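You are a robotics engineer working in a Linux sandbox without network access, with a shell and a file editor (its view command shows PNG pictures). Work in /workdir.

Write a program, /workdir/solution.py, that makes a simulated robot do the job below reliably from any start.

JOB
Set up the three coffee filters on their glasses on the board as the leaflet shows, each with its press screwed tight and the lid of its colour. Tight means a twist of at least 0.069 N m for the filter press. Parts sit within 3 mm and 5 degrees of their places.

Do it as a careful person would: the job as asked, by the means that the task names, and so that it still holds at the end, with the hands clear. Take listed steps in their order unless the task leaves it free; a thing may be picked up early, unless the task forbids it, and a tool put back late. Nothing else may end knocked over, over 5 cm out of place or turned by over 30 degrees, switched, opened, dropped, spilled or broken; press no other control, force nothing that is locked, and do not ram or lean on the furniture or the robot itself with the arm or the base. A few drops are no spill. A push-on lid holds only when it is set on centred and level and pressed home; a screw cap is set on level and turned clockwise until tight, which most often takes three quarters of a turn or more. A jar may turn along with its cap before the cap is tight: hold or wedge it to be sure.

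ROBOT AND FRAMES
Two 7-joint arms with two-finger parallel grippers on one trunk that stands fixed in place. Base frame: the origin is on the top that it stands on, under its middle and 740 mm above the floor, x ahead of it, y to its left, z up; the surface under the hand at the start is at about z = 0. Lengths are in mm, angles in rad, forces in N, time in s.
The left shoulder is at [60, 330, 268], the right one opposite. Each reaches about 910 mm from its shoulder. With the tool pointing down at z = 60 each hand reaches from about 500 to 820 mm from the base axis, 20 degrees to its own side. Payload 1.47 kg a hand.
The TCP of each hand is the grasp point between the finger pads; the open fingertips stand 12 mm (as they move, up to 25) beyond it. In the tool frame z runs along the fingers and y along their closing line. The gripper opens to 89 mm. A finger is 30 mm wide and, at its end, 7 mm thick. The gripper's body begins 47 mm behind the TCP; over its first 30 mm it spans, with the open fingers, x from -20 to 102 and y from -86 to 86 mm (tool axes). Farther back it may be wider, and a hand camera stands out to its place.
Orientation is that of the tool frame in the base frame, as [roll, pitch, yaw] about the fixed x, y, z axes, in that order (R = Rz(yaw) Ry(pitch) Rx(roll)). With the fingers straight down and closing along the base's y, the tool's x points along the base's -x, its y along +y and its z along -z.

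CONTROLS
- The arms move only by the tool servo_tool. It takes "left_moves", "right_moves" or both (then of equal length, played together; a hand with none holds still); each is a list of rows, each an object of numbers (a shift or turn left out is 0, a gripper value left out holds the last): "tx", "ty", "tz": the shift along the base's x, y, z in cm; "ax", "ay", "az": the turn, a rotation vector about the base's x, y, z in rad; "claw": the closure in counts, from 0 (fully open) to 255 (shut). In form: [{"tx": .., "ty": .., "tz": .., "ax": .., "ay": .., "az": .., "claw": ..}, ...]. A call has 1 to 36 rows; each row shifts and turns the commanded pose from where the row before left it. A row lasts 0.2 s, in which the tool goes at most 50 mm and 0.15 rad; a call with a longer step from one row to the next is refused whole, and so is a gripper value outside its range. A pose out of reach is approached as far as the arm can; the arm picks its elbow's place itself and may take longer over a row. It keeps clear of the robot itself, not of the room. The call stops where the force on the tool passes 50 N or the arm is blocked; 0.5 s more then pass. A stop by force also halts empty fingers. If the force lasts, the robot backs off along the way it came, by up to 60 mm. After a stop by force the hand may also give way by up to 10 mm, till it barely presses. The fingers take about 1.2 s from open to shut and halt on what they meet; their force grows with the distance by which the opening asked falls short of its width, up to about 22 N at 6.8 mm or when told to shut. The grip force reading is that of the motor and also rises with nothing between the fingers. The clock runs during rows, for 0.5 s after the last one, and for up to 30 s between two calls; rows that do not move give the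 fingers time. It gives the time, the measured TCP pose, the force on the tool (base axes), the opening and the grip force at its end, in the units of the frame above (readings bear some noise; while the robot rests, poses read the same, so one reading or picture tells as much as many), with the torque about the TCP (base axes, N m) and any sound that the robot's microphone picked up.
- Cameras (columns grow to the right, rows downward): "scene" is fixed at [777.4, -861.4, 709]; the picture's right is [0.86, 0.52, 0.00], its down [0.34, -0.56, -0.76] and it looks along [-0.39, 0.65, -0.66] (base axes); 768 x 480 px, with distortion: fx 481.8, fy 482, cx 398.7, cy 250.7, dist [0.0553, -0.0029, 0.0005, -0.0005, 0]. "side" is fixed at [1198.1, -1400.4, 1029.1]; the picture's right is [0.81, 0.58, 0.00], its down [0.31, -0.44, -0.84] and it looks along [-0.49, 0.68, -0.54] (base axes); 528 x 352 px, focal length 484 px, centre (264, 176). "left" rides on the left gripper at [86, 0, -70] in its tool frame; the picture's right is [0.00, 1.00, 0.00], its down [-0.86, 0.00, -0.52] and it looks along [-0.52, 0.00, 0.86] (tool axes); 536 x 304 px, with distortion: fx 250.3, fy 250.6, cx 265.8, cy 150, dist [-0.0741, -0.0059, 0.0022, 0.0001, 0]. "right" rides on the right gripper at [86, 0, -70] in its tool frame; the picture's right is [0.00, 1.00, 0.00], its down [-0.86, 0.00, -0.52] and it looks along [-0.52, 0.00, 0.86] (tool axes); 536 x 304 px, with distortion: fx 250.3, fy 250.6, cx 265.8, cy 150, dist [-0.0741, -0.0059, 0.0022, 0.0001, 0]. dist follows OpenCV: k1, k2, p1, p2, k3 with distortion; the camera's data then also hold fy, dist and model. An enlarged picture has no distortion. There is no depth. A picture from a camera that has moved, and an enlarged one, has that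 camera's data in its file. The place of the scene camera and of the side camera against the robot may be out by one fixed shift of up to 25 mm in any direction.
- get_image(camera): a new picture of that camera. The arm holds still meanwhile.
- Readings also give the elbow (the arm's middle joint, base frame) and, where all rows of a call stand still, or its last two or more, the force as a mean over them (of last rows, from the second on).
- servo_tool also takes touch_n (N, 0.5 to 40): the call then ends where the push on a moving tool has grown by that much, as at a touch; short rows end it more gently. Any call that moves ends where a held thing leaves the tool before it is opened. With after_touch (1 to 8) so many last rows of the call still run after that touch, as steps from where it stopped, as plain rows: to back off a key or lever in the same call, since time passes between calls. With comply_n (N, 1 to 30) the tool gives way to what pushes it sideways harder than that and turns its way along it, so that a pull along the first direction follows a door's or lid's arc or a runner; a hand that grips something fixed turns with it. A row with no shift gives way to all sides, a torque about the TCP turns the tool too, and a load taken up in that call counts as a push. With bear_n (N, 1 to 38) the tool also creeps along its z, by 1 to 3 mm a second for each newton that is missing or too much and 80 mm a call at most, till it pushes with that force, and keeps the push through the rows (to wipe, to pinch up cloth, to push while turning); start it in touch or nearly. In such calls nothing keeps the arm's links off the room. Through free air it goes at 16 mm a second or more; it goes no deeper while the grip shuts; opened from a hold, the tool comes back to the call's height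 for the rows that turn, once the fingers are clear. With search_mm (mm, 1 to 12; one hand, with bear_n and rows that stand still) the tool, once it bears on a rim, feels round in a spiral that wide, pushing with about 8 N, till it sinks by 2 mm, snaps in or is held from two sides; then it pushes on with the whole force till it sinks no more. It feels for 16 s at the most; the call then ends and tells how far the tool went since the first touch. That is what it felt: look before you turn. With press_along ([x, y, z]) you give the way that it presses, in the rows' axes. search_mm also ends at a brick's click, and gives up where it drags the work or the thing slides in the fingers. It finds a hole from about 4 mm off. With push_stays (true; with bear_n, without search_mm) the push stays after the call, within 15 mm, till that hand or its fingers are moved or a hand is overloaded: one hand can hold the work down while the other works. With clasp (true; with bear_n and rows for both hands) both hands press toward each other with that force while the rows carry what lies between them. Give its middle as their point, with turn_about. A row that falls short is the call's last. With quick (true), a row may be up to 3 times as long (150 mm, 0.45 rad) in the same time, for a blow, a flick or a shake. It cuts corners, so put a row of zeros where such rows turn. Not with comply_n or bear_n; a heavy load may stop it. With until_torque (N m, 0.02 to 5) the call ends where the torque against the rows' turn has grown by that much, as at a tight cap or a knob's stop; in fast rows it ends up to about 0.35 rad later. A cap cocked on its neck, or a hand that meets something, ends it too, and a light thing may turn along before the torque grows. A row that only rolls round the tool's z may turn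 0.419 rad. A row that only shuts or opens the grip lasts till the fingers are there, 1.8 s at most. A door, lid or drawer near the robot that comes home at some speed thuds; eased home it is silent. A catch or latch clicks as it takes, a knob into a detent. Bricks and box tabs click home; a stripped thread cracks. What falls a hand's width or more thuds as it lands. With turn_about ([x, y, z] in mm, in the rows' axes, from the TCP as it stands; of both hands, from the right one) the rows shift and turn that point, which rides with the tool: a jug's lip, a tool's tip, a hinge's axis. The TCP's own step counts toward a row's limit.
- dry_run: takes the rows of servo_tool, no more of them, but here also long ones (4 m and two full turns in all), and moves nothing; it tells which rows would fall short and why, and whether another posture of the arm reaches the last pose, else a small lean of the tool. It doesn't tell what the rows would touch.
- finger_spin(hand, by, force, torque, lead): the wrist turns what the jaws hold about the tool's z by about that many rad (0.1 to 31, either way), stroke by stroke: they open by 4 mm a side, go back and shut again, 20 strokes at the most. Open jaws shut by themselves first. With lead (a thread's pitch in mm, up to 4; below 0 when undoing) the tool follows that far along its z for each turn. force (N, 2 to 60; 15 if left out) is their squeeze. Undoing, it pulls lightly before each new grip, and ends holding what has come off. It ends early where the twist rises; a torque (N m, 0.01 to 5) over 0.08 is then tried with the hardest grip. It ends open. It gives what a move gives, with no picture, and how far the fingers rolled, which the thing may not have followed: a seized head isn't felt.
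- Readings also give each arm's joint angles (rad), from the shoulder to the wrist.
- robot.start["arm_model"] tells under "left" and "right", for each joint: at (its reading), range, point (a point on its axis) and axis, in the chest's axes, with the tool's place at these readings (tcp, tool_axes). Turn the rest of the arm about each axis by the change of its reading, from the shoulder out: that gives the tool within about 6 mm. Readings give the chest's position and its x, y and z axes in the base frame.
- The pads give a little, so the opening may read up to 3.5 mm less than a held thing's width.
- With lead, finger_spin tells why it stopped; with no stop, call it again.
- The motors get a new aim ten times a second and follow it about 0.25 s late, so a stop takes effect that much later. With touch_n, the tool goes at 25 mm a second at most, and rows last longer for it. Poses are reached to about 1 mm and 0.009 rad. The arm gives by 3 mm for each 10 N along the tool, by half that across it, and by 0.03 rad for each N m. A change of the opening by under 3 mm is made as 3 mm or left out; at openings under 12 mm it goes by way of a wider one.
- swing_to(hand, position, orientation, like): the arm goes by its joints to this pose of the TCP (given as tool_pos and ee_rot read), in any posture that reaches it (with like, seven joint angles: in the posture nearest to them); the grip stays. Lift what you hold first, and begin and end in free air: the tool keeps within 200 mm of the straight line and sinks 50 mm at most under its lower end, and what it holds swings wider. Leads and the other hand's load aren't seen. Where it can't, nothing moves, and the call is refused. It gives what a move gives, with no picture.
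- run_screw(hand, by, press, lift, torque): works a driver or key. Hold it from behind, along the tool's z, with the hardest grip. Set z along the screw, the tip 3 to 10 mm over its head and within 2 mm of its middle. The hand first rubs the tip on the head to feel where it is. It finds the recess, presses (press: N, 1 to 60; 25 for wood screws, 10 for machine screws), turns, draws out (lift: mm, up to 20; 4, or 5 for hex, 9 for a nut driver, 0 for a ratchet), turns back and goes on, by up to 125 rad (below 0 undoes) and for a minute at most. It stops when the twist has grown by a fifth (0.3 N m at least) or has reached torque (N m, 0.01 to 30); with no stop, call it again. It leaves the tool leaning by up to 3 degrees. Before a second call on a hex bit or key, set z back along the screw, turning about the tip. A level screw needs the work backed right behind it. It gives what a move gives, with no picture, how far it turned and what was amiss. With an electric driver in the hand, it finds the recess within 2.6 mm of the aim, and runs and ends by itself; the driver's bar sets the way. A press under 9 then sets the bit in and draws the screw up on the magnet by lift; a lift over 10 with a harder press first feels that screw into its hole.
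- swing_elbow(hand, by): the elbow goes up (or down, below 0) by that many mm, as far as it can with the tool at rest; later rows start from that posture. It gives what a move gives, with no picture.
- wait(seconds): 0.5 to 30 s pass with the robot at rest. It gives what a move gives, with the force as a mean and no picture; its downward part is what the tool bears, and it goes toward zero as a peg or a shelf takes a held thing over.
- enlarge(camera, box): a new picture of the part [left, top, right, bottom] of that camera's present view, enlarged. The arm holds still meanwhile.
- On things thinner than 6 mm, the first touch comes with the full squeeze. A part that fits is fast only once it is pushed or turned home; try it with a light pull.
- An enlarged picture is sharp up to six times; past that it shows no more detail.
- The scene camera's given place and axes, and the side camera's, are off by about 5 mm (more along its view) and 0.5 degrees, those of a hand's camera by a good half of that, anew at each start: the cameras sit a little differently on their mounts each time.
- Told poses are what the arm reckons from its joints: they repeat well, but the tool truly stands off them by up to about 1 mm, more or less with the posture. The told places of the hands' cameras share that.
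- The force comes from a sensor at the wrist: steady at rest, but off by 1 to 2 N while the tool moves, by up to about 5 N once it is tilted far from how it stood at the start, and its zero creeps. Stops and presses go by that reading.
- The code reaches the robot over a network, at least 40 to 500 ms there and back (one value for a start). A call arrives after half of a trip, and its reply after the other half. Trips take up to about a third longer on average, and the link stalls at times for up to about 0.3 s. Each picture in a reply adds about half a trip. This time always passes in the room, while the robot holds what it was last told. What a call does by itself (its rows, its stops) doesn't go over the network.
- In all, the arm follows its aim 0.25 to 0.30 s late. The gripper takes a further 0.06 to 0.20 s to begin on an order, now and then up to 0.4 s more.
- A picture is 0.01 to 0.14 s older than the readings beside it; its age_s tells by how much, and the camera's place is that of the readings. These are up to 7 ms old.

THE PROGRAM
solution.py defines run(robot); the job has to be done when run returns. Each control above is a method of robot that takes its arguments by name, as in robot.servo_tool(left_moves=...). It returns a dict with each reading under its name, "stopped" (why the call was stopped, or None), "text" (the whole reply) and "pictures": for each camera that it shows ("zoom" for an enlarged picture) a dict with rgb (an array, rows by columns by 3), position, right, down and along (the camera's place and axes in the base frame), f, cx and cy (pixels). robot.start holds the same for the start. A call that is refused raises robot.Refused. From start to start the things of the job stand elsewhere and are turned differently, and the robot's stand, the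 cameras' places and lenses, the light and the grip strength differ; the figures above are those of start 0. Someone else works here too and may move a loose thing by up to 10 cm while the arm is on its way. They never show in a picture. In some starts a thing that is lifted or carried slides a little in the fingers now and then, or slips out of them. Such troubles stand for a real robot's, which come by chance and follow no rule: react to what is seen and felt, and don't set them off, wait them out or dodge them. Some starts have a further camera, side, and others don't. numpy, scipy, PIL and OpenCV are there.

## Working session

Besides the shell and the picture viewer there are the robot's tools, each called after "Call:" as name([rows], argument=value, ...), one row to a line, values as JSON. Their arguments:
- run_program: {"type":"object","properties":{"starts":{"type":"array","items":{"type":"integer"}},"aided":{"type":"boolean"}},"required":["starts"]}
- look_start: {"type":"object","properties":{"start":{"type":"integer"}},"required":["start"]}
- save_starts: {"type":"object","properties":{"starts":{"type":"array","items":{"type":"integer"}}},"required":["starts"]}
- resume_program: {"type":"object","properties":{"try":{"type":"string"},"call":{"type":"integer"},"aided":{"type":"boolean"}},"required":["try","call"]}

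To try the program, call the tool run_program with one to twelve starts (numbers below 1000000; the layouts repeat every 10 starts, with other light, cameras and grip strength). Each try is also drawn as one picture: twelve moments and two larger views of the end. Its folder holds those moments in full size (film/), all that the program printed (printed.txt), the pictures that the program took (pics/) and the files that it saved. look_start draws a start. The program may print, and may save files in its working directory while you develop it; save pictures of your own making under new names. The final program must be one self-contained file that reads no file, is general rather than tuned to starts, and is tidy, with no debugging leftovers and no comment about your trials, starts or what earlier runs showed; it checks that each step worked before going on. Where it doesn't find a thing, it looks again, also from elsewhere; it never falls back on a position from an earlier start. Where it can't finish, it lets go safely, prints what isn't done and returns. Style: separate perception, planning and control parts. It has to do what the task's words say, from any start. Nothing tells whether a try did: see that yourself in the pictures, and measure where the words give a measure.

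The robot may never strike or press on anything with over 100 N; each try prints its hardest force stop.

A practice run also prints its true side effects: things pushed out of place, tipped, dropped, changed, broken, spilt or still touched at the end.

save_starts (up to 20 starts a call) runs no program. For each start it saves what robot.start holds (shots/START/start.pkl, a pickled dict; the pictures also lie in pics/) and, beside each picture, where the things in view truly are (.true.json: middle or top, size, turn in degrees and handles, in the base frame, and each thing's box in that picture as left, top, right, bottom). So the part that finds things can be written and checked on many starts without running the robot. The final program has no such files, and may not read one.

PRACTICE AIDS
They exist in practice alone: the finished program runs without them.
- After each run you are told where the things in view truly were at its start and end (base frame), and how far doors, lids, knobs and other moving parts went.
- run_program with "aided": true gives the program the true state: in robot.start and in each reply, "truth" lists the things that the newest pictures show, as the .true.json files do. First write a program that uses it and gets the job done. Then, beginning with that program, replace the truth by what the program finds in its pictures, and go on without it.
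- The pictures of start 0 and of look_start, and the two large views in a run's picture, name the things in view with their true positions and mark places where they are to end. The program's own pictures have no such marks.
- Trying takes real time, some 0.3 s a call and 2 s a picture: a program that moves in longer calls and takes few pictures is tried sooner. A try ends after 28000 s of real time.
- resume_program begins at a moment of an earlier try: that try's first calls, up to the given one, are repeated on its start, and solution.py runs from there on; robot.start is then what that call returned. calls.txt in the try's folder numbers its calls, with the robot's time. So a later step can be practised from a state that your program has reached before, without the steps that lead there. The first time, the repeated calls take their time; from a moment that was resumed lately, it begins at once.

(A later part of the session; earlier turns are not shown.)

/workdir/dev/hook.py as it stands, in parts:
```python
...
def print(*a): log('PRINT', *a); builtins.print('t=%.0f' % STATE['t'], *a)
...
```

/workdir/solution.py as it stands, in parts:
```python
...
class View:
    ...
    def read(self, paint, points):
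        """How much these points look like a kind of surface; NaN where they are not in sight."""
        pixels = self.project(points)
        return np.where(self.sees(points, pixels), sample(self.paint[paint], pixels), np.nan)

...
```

Call:
run_program(starts=[2000,2001,2002,2003,2004,2005,2006,2007,2008,2009], aided=false)

```text
start 2000: the program ran to its end; ended at 766 s after 504 calls; force stops 0; side effects: none; picture: runs/057_start2000/film.png
truly, at the start (base frame, mm): serving board middle [343.0, -243.0, 14.0], turned -39.0 degrees; small glass middle [334.0, -62.0, 38.0], turned -46.0 degrees; red filter cup middle [615.0, -369.0, 27.0], turned -44.0 degrees; red filter lid middle [98.0, -123.0, 21.0], turned -18.0 degrees; small glass middle [193.0, 40.0, 38.0], turned -50.0 degrees; gold filter cup middle [725.0, -390.0, 27.0], turned -50.0 degrees; gold filter lid middle [194.0, -82.0, 21.0], turned -32.0 degrees; small glass middle [270.0, 103.0, 38.0], turned -34.0 degrees; blue filter cup middle [550.0, -269.0, 27.0], turned -38.0 degrees; blue filter lid middle [83.0, 114.0, 21.0], turned -40.0 degrees; filter press middle [441.0, -436.0, 23.0], turned -26.0 degrees; filter press middle [545.0, -510.0, 23.0], turned -36.0 degrees; filter press middle [628.0, -529.0, 23.0], turned -13.0 degrees; leaflet middle [588.0, -34.0, 133.0], turned -34.0 degrees
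truly, at the end (base frame, mm): serving board middle [343.0, -243.0, 14.0], turned -39.0 degrees; small glass middle [419.0, -303.0, 58.0], turned -24.0 degrees; red filter cup middle [270.0, -184.0, 116.0], turned -20.0 degrees; red filter lid middle [270.0, -184.0, 158.0], turned -19.0 degrees; small glass middle [345.0, -244.0, 58.0], turned -40.0 degrees; gold filter cup middle [345.0, -243.0, 116.0], turned -19.0 degrees; gold filter lid middle [345.0, -244.0, 158.0], turned -11.0 degrees; small glass middle [270.0, -183.0, 58.0], turned -157.0 degrees; blue filter cup middle [420.0, -303.0, 116.0], turned -97.0 degrees; blue filter lid middle [419.0, -303.0, 158.0], turned -139.0 degrees; filter press middle [270.0, -184.0, 134.0], turned -70.0 degrees; filter press middle [345.0, -243.0, 134.0], turned -1.0 degrees; filter press middle [420.0, -303.0, 134.0], turned 16.0 degrees
The three filters are set up.

start 2001: the program ran to its end; ended at 884 s after 513 calls; force stops 0; side effects: none; picture: runs/057_start2001/film.png
truly, at the start (base frame, mm): serving board middle [401.0, 47.0, 14.0], turned 173.0 degrees; small glass middle [556.0, -150.0, 38.0], turned -170.0 degrees; red filter cup middle [96.0, -85.0, 27.0], turned 176.0 degrees; red filter lid middle [626.0, -58.0, 21.0], turned 178.0 degrees; small glass middle [684.0, -164.0, 38.0], turned 147.0 degrees; gold filter cup middle [-24.0, -125.0, 27.0], turned 155.0 degrees; gold filter lid middle [647.0, 70.0, 21.0], turned 178.0 degrees; small glass middle [809.0, -166.0, 38.0], turned -179.0 degrees; blue filter cup middle [261.0, -132.0, 27.0], turned 148.0 degrees; blue filter lid middle [769.0, 29.0, 21.0], turned -171.0 degrees; filter press middle [173.0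, 74.0, 23.0], turned 157.0 degrees; filter press middle [113.0, -1.0, 23.0], turned -142.0 degrees; filter press middle [89.0, 69.0, 23.0], turned 174.0 degrees; leaflet middle [515.0, -332.0, 133.0], turned -178.0 degrees
truly, at the end (base frame, mm): serving board middle [401.0, 47.0, 14.0], turned 173.0 degrees; small glass middle [307.0, 59.0, 58.0], turned -64.0 degrees; red filter cup middle [495.0, 36.0, 116.0], turned -73.0 degrees; red filter lid middle [495.0, 35.0, 158.0], turned -137.0 degrees; small glass middle [401.0, 47.0, 58.0], turned -107.0 degrees; gold filter cup middle [401.0, 48.0, 116.0], turned 96.0 degrees; gold filter lid middle [400.0, 47.0, 158.0], turned -74.0 degrees; small glass middle [496.0, 35.0, 58.0], turned -89.0 degrees; blue filter cup middle [306.0, 59.0, 116.0], turned -115.0 degrees; blue filter lid middle [306.0, 58.0, 158.0], turned 45.0 degrees; filter press middle [401.0, 48.0, 134.0], turned 76.0 degrees; filter press middle [495.0, 36.0, 134.0], turned -172.0 degrees; filter press middle [306.0, 59.0, 134.0], turned 153.0 degrees; leaflet middle [515.0, -332.0, 133.0], turned -178.0 degrees
The three filters are set up.

start 2002: the program ran to its end; ended at 900 s after 516 calls; force stops 0; side effects: none; picture: runs/057_start2002/film.png
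truly, at the start (base frame, mm): serving board middle [383.0, -20.0, 14.0], turned -180.0 degrees; small glass middle [604.0, -128.0, 38.0], turned 174.0 degrees; red filter cup middle [140.0, -189.0, 27.0], turned -151.0 degrees; red filter lid middle [661.0, 105.0, 21.0], turned -162.0 degrees; small glass middle [709.0, -105.0, 38.0], turned 174.0 degrees; gold filter cup middle [5.0, -155.0, 27.0], turned -147.0 degrees; gold filter lid middle [667.0, -1.0, 21.0], turned 152.0 degrees; small glass middle [798.0, -125.0, 38.0], turned -143.0 degrees; blue filter cup middle [129.0, -86.0, 27.0], turned 157.0 degrees; blue filter lid middle [815.0, 63.0, 21.0], turned 173.0 degrees; filter press middle [178.0, 2.0, 23.0], turned -151.0 degrees; filter press middle [146.0, 122.0, 23.0], turned 174.0 degrees; filter press middle [17.0, 117.0, 23.0], turned -166.0 degrees; leaflet middle [507.0, -324.0, 133.0], turned -165.0 degrees
truly, at the end (base frame, mm): serving board middle [383.0, -20.0, 14.0], turned -180.0 degrees; small glass middle [290.0, -20.0, 58.0], turned -129.0 degrees; red filter cup middle [479.0, -20.0, 116.0], turned -80.0 degrees; red filter lid middle [479.0, -19.0, 158.0], turned 126.0 degrees; small glass middle [384.0, -19.0, 58.0], turned -129.0 degrees; gold filter cup middle [384.0, -20.0, 116.0], turned 170.0 degrees; gold filter lid middle [384.0, -19.0, 158.0], turned 32.0 degrees; small glass middle [479.0, -20.0, 58.0], turned 153.0 degrees; blue filter cup middle [289.0, -20.0, 116.0], turned 148.0 degrees; blue filter lid middle [289.0, -20.0, 158.0], turned 41.0 degrees; filter press middle [479.0, -20.0, 134.0], turned -68.0 degrees; filter press middle [384.0, -20.0, 134.0], turned 144.0 degrees; filter press middle [289.0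, -20.0, 134.0], turned 162.0 degrees; leaflet middle [507.0, -324.0, 133.0], turned -165.0 degrees
The three filters are set up.

start 2003: the program ran to its end; ended at 955 s after 587 calls; force stops 0; side effects: none; picture: runs/057_start2003/film.png
truly, at the start (base frame, mm): serving board middle [454.0, 25.0, 14.0], turned 174.0 degrees; small glass middle [606.0, -102.0, 38.0], turned 174.0 degrees; red filter cup middle [219.0, -132.0, 27.0], turned -170.0 degrees; red filter lid middle [763.0, 179.0, 21.0], turned 153.0 degrees; small glass middle [712.0, -56.0, 38.0], turned -165.0 degrees; gold filter cup middle [97.0, -76.0, 27.0], turned -175.0 degrees; gold filter lid middle [703.0, 47.0, 21.0], turned 157.0 degrees; small glass middle [857.0, -19.0, 38.0], turned -166.0 degrees; blue filter cup middle [346.0, -146.0, 27.0], turned -180.0 degrees; blue filter lid middle [833.0, 76.0, 21.0], turned -170.0 degrees; filter press middle [237.0, -26.0, 23.0], turned 168.0 degrees; filter press middle [245.0, 68.0, 23.0], turned -163.0 degrees; filter press middle [25.0, 133.0, 23.0], turned 173.0 degrees; leaflet middle [500.0, -335.0, 133.0], turned -180.0 degrees
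truly, at the end (base frame, mm): serving board middle [454.0, 25.0, 14.0], turned 174.0 degrees; small glass middle [455.0, 24.0, 58.0], turned -140.0 degrees; red filter cup middle [550.0, 15.0, 116.0], turned -28.0 degrees; red filter lid middle [549.0, 15.0, 158.0], turned 69.0 degrees; small glass middle [549.0, 15.0, 58.0], turned -155.0 degrees; gold filter cup middle [455.0, 24.0, 116.0], turned -140.0 degrees; gold filter lid middle [454.0, 23.0, 158.0], turned -107.0 degrees; small glass middle [361.0, 35.0, 58.0], turned 151.0 degrees; blue filter cup middle [361.0, 34.0, 116.0], turned 129.0 degrees; blue filter lid middle [360.0, 34.0, 158.0], turned -98.0 degrees; filter press middle [550.0, 15.0, 134.0], turned -106.0 degrees; filter press middle [455.0, 24.0, 134.0], turned 139.0 degrees; filter press middle [361.0, 34.0, 134.0], turned -84.0 degrees; leaflet middle [500.0, -335.0, 133.0], turned -180.0 degrees
Setback: a glass is missing
The three filters are set up.

start 2004: the program ran to its end; ended at 1019 s after 642 calls; force stops 0; side effects: none; picture: runs/057_start2004/film.png
truly, at the start (base frame, mm): serving board middle [382.0, 43.0, 14.0], turned -175.0 degrees; small glass middle [607.0, -169.0, 38.0], turned 163.0 degrees; red filter cup middle [137.0, -159.0, 27.0], turned -177.0 degrees; red filter lid middle [735.0, 99.0, 21.0], turned 164.0 degrees; small glass middle [698.0, -180.0, 38.0], turned -168.0 degrees; gold filter cup middle [26.0, -129.0, 27.0], turned 162.0 degrees; gold filter lid middle [625.0, -11.0, 21.0], turned -164.0 degrees; small glass middle [726.0, -85.0, 38.0], turned -167.0 degrees; blue filter cup middle [285.0, -92.0, 27.0], turned -171.0 degrees; blue filter lid middle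 [751.0, -2.0, 21.0], turned -155.0 degrees; filter press middle [165.0, 1.0, 23.0], turned -161.0 degrees; filter press middle [83.0, -27.0, 23.0], turned 170.0 degrees; filter press middle [70.0, 126.0, 23.0], turned -163.0 degrees; leaflet middle [387.0, -338.0, 133.0], turned -174.0 degrees
truly, at the end (base frame, mm): serving board middle [382.0, 43.0, 14.0], turned -175.0 degrees; small glass middle [288.0, 35.0, 58.0], turned -152.0 degrees; red filter cup middle [478.0, 51.0, 116.0], turned -79.0 degrees; red filter lid middle [477.0, 51.0, 158.0], turned 66.0 degrees; small glass middle [382.0, 43.0, 58.0], turned -134.0 degrees; gold filter cup middle [382.0, 43.0, 116.0], turned -79.0 degrees; gold filter lid middle [383.0, 43.0, 158.0], turned -155.0 degrees; small glass middle [478.0, 50.0, 58.0], turned -103.0 degrees; blue filter cup middle [288.0, 35.0, 116.0], turned -174.0 degrees; blue filter lid middle [288.0, 34.0, 158.0], turned 86.0 degrees; filter press middle [478.0, 51.0, 134.0], turned -60.0 degrees; filter press middle [382.0, 43.0, 134.0], turned 148.0 degrees; leaflet middle [387.0, -338.0, 133.0], turned -174.0 degrees
Setback: the left arm was stopped: stopped (left hand): the held thing left the tool; the commanded pose is now the measured one
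The three filters are set up.

start 2005: the program ran to its end; ended at 891 s after 617 calls; force stops 0; side effects: none; picture: runs/057_start2005/film.png
truly, at the start (base frame, mm): serving board middle [396.0, -35.0, 14.0], turned -155.0 degrees; small glass middle [612.0, -95.0, 38.0], turned -164.0 degrees; red filter cup middle [178.0, -162.0, 27.0], turned -172.0 degrees; red filter lid middle [741.0, 103.0, 21.0], turned -169.0 degrees; small glass middle [712.0, -62.0, 38.0], turned 163.0 degrees; gold filter cup middle [14.0, -208.0, 27.0], turned -178.0 degrees; gold filter lid middle [495.0, 140.0, 21.0], turned -158.0 degrees; small glass middle [812.0, -84.0, 38.0], turned -171.0 degrees; blue filter cup middle [181.0, -54.0, 27.0], turned 173.0 degrees; blue filter lid middle [828.0, 71.0, 21.0], turned 148.0 degrees; filter press middle [200.0, 62.0, 23.0], turned 173.0 degrees; filter press middle [97.0, -7.0, 23.0], turned 148.0 degrees; filter press middle [-3.0, -110.0, 23.0], turned -142.0 degrees; leaflet middle [439.0, -325.0, 133.0], turned -178.0 degrees
truly, at the end (base frame, mm): serving board middle [396.0, -35.0, 14.0], turned -155.0 degrees; small glass middle [310.0, -74.0, 58.0], turned -178.0 degrees; red filter cup middle [483.0, 5.0, 116.0], turned -87.0 degrees; red filter lid middle [483.0, 5.0, 158.0], turned 80.0 degrees; small glass middle [397.0, -34.0, 58.0], turned 88.0 degrees; gold filter cup middle [396.0, -34.0, 116.0], turned 165.0 degrees; gold filter lid middle [397.0, -35.0, 158.0], turned 153.0 degrees; small glass middle [483.0, 6.0, 58.0], turned -90.0 degrees; blue filter cup middle [310.0, -75.0, 116.0], turned 147.0 degrees; blue filter lid middle [310.0, -75.0, 158.0], turned 16.0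 degrees; filter press middle [483.0, 5.0, 134.0], turned 79.0 degrees; filter press middle [310.0, -75.0, 134.0], turned 99.0 degrees; filter press middle [396.0, -34.0, 134.0], turned 141.0 degrees; leaflet middle [439.0, -325.0, 133.0], turned -178.0 degrees
Setback: things on the table have moved
The three filters are set up.

start 2006: the program ran to its end; ended at 786 s after 526 calls; force stops 0; side effects: none; picture: runs/057_start2006/film.png
truly, at the start (base frame, mm): serving board middle [292.0, 297.0, 14.0], turned -150.0 degrees; small glass middle [492.0, 388.0, 38.0], turned -141.0 degrees; red filter cup middle [112.0, 27.0, 27.0], turned -134.0 degrees; red filter lid middle [355.0, 525.0, 21.0], turned -145.0 degrees; small glass middle [617.0, 372.0, 38.0], turned -156.0 degrees; gold filter cup middle [121.0, -113.0, 27.0], turned -146.0 degrees; gold filter lid middle [436.0, 447.0, 21.0], turned -116.0 degrees; small glass middle [650.0, 497.0, 38.0], turned -163.0 degrees; blue filter cup middle [214.0, 59.0, 27.0], turned -154.0 degrees; blue filter lid middle [582.0, 590.0, 21.0], turned -150.0 degrees; filter press middle [136.0, 160.0, 23.0], turned -151.0 degrees; filter press middle [22.0, 160.0, 23.0], turned -143.0 degrees; filter press middle [79.0, -49.0, 23.0], turned -125.0 degrees; leaflet middle [436.0, 61.0, 133.0], turned -135.0 degrees
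truly, at the end (base frame, mm): serving board middle [292.0, 297.0, 14.0], turned -150.0 degrees; small glass middle [209.0, 251.0, 58.0], turned -48.0 degrees; red filter cup middle [375.0, 344.0, 116.0], turned 110.0 degrees; red filter lid middle [375.0, 344.0, 158.0], turned 179.0 degrees; small glass middle [292.0, 297.0, 58.0], turned 9.0 degrees; gold filter cup middle [292.0, 297.0, 116.0], turned 24.0 degrees; gold filter lid middle [293.0, 296.0, 158.0], turned -141.0 degrees; small glass middle [376.0, 345.0, 58.0], turned -165.0 degrees; blue filter cup middle [210.0, 251.0, 116.0], turned 24.0 degrees; blue filter lid middle [211.0, 251.0, 158.0], turned -43.0 degrees; filter press middle [292.0, 297.0, 134.0], turned -147.0 degrees; filter press middle [210.0, 251.0, 134.0], turned 155.0 degrees; filter press middle [375.0, 344.0, 134.0], turned -1.0 degrees
Setback: things on the table have moved
The three filters are set up.

start 2007: the program ran to its end; ended at 894 s after 546 calls; force stops 0; side effects: none; picture: runs/057_start2007/film.png
truly, at the start (base frame, mm): serving board middle [359.0, 198.0, 14.0], turned -134.0 degrees; small glass middle [550.0, 303.0, 38.0], turned -157.0 degrees; red filter cup middle [219.0, -84.0, 27.0], turned -141.0 degrees; red filter lid middle [485.0, 472.0, 21.0], turned -154.0 degrees; small glass middle [613.0, 367.0, 38.0], turned -151.0 degrees; gold filter cup middle [102.0, -153.0, 27.0], turned -150.0 degrees; gold filter lid middle [320.0, 372.0, 21.0], turned -111.0 degrees; small glass middle [757.0, 384.0, 38.0], turned -163.0 degrees; blue filter cup middle [255.0, 0.0, 27.0], turned -135.0 degrees; blue filter lid middle [631.0, 487.0, 21.0], turned -154.0 degrees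; filter press middle [154.0, 118.0, 23.0], turned -99.0 degrees; filter press middle [182.0, 41.0, 23.0], turned -114.0 degrees; filter press middle [136.0, -12.0, 23.0], turned -109.0 degrees; leaflet middle [576.0, 49.0, 133.0], turned -146.0 degrees
truly, at the end (base frame, mm): serving board middle [359.0, 198.0, 14.0], turned -134.0 degrees; small glass middle [294.0, 130.0, 58.0], turned 142.0 degrees; red filter cup middle [426.0, 267.0, 116.0], turned -14.0 degrees; red filter lid middle [425.0, 267.0, 158.0], turned -107.0 degrees; small glass middle [360.0, 198.0, 58.0], turned 159.0 degrees; gold filter cup middle [360.0, 198.0, 116.0], turned -42.0 degrees; gold filter lid middle [359.0, 199.0, 158.0], turned -146.0 degrees; small glass middle [426.0, 267.0, 58.0], turned 112.0 degrees; blue filter cup middle [295.0, 130.0, 116.0], turned -110.0 degrees; blue filter lid middle [294.0, 129.0, 158.0], turned 134.0 degrees; filter press middle [295.0, 130.0, 134.0], turned -119.0 degrees; filter press middle [360.0, 198.0, 134.0], turned -167.0 degrees; filter press middle [426.0, 267.0, 134.0], turned -154.0 degrees
Setback: the left arm was stopped: stopped (left hand): the held thing left the tool; the commanded pose is now the measured one
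The three filters are set up.

start 2008: the program ran to its end; ended at 747 s after 497 calls; force stops 0; side effects: none; picture: runs/057_start2008/film.png
truly, at the start (base frame, mm): serving board middle [381.0, 206.0, 14.0], turned -156.0 degrees; small glass middle [571.0, 308.0, 38.0], turned -130.0 degrees; red filter cup middle [191.0, -62.0, 27.0], turned -123.0 degrees; red filter lid middle [498.0, 514.0, 21.0], turned -109.0 degrees; small glass middle [621.0, 383.0, 38.0], turned -147.0 degrees; gold filter cup middle [144.0, -145.0, 27.0], turned -121.0 degrees; gold filter lid middle [507.0, 394.0, 21.0], turned -125.0 degrees; small glass middle [716.0, 449.0, 38.0], turned -124.0 degrees; blue filter cup middle [369.0, -54.0, 27.0], turned -163.0 degrees; blue filter lid middle [605.0, 511.0, 21.0], turned -134.0 degrees; filter press middle [171.0, 115.0, 23.0], turned -157.0 degrees; filter press middle [120.0, 61.0, 23.0], turned -111.0 degrees; filter press middle [46.0, -98.0, 23.0], turned -140.0 degrees; leaflet middle [647.0, 63.0, 133.0], turned -132.0 degrees
truly, at the end (base frame, mm): serving board middle [381.0, 205.0, 14.0], turned -156.0 degrees; small glass middle [296.0, 167.0, 58.0], turned 156.0 degrees; red filter cup middle [469.0, 243.0, 116.0], turned 22.0 degrees; red filter lid middle [469.0, 243.0, 158.0], turned -133.0 degrees; small glass middle [382.0, 204.0, 58.0], turned 139.0 degrees; gold filter cup middle [382.0, 204.0, 116.0], turned -15.0 degrees; gold filter lid middle [382.0, 204.0, 158.0], turned -89.0 degrees; small glass middle [469.0, 243.0, 58.0], turned 175.0 degrees; blue filter cup middle [295.0, 167.0, 116.0], turned 165.0 degrees; blue filter lid middle [296.0, 167.0, 158.0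], turned 94.0 degrees; filter press middle [382.0, 204.0, 134.0], turned 154.0 degrees; filter press middle [469.0, 243.0, 134.0], turned -132.0 degrees; filter press middle [295.0, 167.0, 134.0], turned -2.0 degrees
The three filters are set up.

start 2009: the program ran to its end; ended at 802 s after 522 calls; force stops 0; side effects: none; picture: runs/057_start2009/film.png
truly, at the start (base frame, mm): serving board middle [332.0, -185.0, 14.0], turned -82.0 degrees; small glass middle [459.0, -69.0, 38.0], turned -110.0 degrees; red filter cup middle [433.0, -512.0, 27.0], turned -91.0 degrees; red filter lid middle [172.0, 123.0, 21.0], turned -74.0 degrees; small glass middle [468.0, 104.0, 38.0], turned -85.0 degrees; gold filter cup middle [457.0, -595.0, 27.0], turned -93.0 degrees; gold filter lid middle [195.0, -75.0, 21.0], turned -118.0 degrees; small glass middle [490.0, 196.0, 38.0], turned -58.0 degrees; blue filter cup middle [457.0, -426.0, 27.0], turned -68.0 degrees; blue filter lid middle [314.0, 229.0, 21.0], turned -57.0 degrees; filter press middle [340.0, -439.0, 23.0], turned -75.0 degrees; filter press middle [169.0, -502.0, 23.0], turned -112.0 degrees; filter press middle [301.0, -530.0, 23.0], turned -75.0 degrees; leaflet middle [636.0, -188.0, 133.0], turned -87.0 degrees
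truly, at the end (base frame, mm): serving board middle [332.0, -185.0, 14.0], turned -82.0 degrees; small glass middle [319.0, -91.0, 58.0], turned -147.0 degrees; red filter cup middle [319.0, -91.0, 116.0], turned 53.0 degrees; red filter lid middle [319.0, -91.0, 158.0], turned -170.0 degrees; small glass middle [334.0, -185.0, 58.0], turned -100.0 degrees; gold filter cup middle [333.0, -185.0, 116.0], turned -158.0 degrees; gold filter lid middle [332.0, -185.0, 158.0], turned -118.0 degrees; small glass middle [346.0, -279.0, 58.0], turned -96.0 degrees; blue filter cup middle [346.0, -279.0, 116.0], turned -20.0 degrees; blue filter lid middle [346.0, -279.0, 158.0], turned -117.0 degrees; filter press middle [333.0, -185.0, 134.0], turned -138.0 degrees; filter press middle [346.0, -279.0, 134.0], turned -121.0 degrees; filter press middle [319.0, -91.0, 134.0], turned -61.0 degrees
The three filters are set up.
```

```bash
cd /workdir && cat > /tmp/chk.py <<'E'
import numpy as np, re, glob
# board x,y,yaw ; per colour (red, gold, blue): glass, cup, lid
D={2000:((343,-243,-39),[[(270,-183),(270,-184),(270,-184)],[(345,-244),(345,-243),(345,-244)],[(419,-303),(420,-303),(419,-303)]]),
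2001:((401,47,173),[[(496,35),(495,36),(495,35)],[(401,47),(401,48),(400,47)],[(307,59),(306,59),(306,58)]]),
2002:((383,-20,-180),[[(479,-20),(479,-20),(479,-19)],[(384,-19),(384,-20),(384,-19)],[(290,-20),(289,-20),(289,-20)]]),
2003:((454,25,174),[[(549,15),(550,15),(549,15)],[(455,24),(455,24),(454,23)],[(361,35),(361,34),(360,34)]]),
2004:((382,43,-175),[[(478,50),(478,51),(477,51)],[(382,43),(382,43),(383,43)],[(288,35),(288,35),(288,34)]]),
2005:((396,-35,-155),[[(483,6),(483,5),(483,5)],[(397,-34),(396,-34),(397,-35)],[(310,-74),(310,-75),(310,-75)]]),
2006:((292,297,-150),[[(376,345),(375,344),(375,344)],[(292,297),(292,297),(293,296)],[(209,251),(210,251),(211,251)]]),
2007:((359,198,-134),[[(426,267),(426,267),(425,267)],[(360,198),(360,198),(359,199)],[(294,130),(295,130),(294,129)]]),
2008:((381,205,-156),[[(469,243),(469,243),(469,243)],[(382,204),(382,204),(382,204)],[(296,167),(295,167),(296,167)]]),
2009:((332,-185,-82),[[(319,-91),(319,-91),(319,-91)],[(334,-185),(333,-185),(332,-185)],[(346,-279),(346,-279),(346,-279)]])}
for s,((x,y,a),P) in D.items():
    P=np.array(P,float); R=np.array([x,y])+95*np.outer((-1,0,1),[np.cos(np.radians(a)),np.sin(np.radians(a))])
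    chain=np.concatenate([R[:,None],P],1)
    print(s,'to what it sits on %.1f'%np.linalg.norm(np.diff(chain,axis=1),axis=2).max(),' to ring axis %.1f'%np.linalg.norm(P-R[:,None],axis=2).max())
r=[]
for d in glob.glob('runs/0[345]*_start*0/out.txt'):
    for l in open(d):
        if ' calib [' in l and '[343.0, -24' in l:
            m=re.findall(r'array\(\[ *([-\d.]+), *([-\d.]+) *\]\)',l)
            if len(m)==3: r.append(np.array(m,float))
r=np.array(r); print(len(r),'camera estimates of layout 0 rings',r.mean(0).round(1).tolist(),(r.std(0)/np.sqrt(len(r))).round(2).max())
E
python /tmp/chk.py; md5sum solution.py runs/057_start2009/solution.py; grep -c "" runs/057_start2004/calls.txt
```

```text
2000 to what it sits on 2.2  to ring axis 3.2
2001 to what it sits on 1.4  to ring axis 1.0
2002 to what it sits on 2.0  to ring axis 2.0
2003 to what it sits on 1.5  to ring axis 2.0
2004 to what it sits on 1.9  to ring axis 1.9
2005 to what it sits on 1.4  to ring axis 1.4
2006 to what it sits on 1.8  to ring axis 2.0
2007 to what it sits on 1.4  to ring axis 2.0
2008 to what it sits on 1.9  to ring axis 1.9
2009 to what it sits on 2.0  to ring axis 2.0
16 camera estimates of layout 0 rings [[269.2, -182.9], [343.1, -242.3], [417.1, -301.7]] 0.24
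90b51ac043df106fafc4d765ee17a85f  solution.py
90b51ac043df106fafc4d765ee17a85f  runs/057_start2009/solution.py
641
```

View /workdir/runs/057_start2004/film.png

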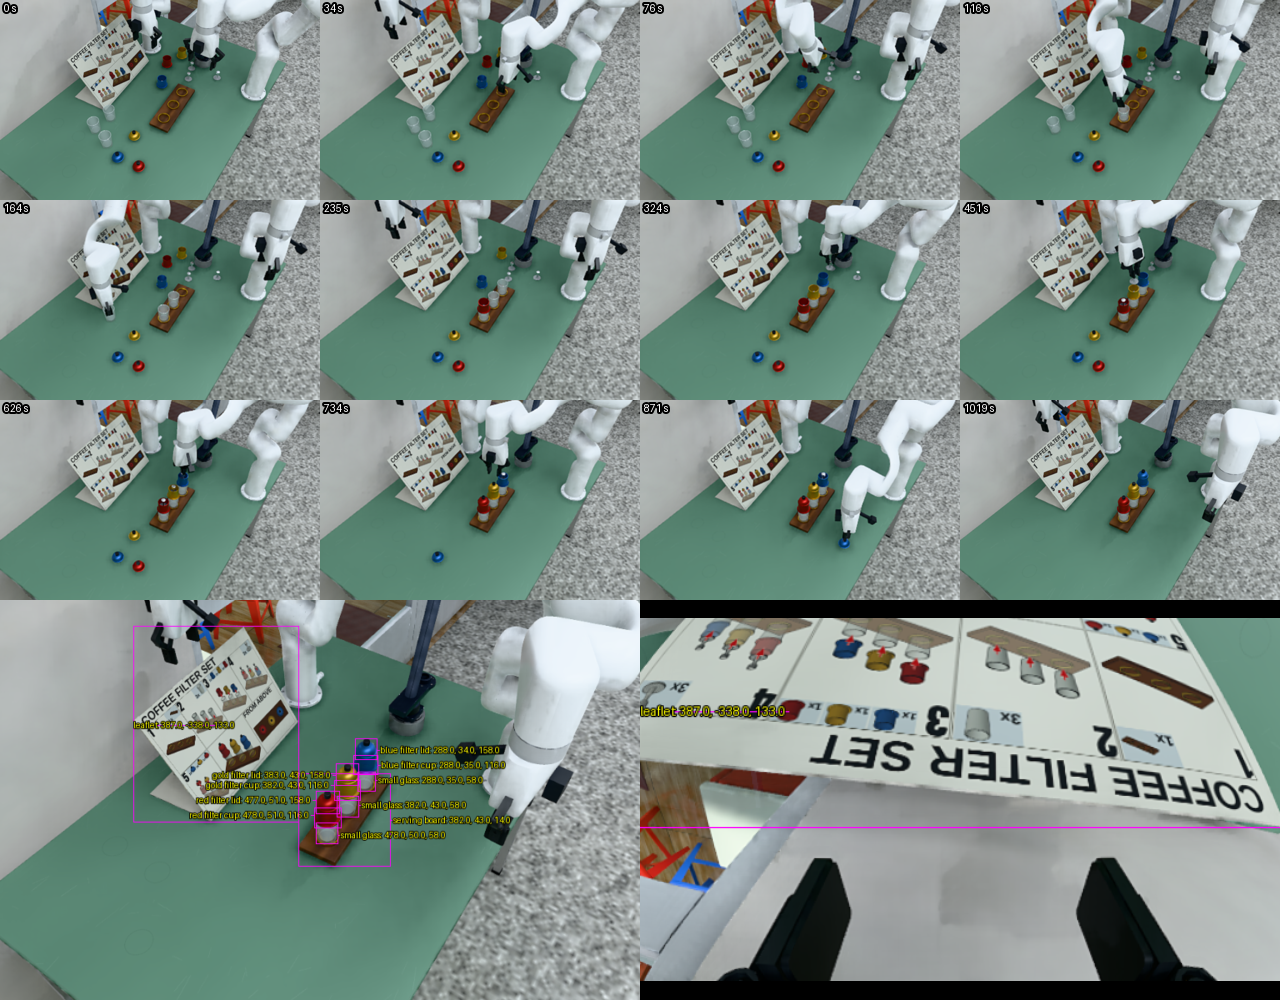

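```bash
cd /workdir && md5sum solution.py && wc -l solution.py && python3 -c "import ast;ast.parse(open('solution.py').read());print('parses')" && grep -nE "open\(|truth|pickle|imwrite|np\.save|np\.load" solution.py | head; ls runs | tail -12; for d in runs/057_start*; do echo "== $d"; tail -n 3 $d/printed.txt; done
```

```text
90b51ac043df106fafc4d765ee17a85f  solution.py
2529 solution.py
parses
056_start307
056_start309
057_start2000
057_start2001
057_start2002
057_start2003
057_start2004
057_start2005
057_start2006
057_start2007
057_start2008
057_start2009
== runs/057_start2000
The three filters are set up.
== runs/057_start2001
The three filters are set up.
== runs/057_start2002
The three filters are set up.
== runs/057_start2003
Setback: a glass is missing
The three filters are set up.
== runs/057_start2004
Setback: the left arm was stopped: stopped (left hand): the held thing left the tool; the commanded pose is now the measured one
The three filters are set up.
== runs/057_start2005
Setback: things on the table have moved
The three filters are set up.
== runs/057_start2006
Setback: things on the table have moved
The three filters are set up.
== runs/057_start2007
Setback: the left arm was stopped: stopped (left hand): the held thing left the tool; the commanded pose is now the measured one
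The three filters are set up.
== runs/057_start2008
The three filters are set up.
== runs/057_start2009
The three filters are set up.
```

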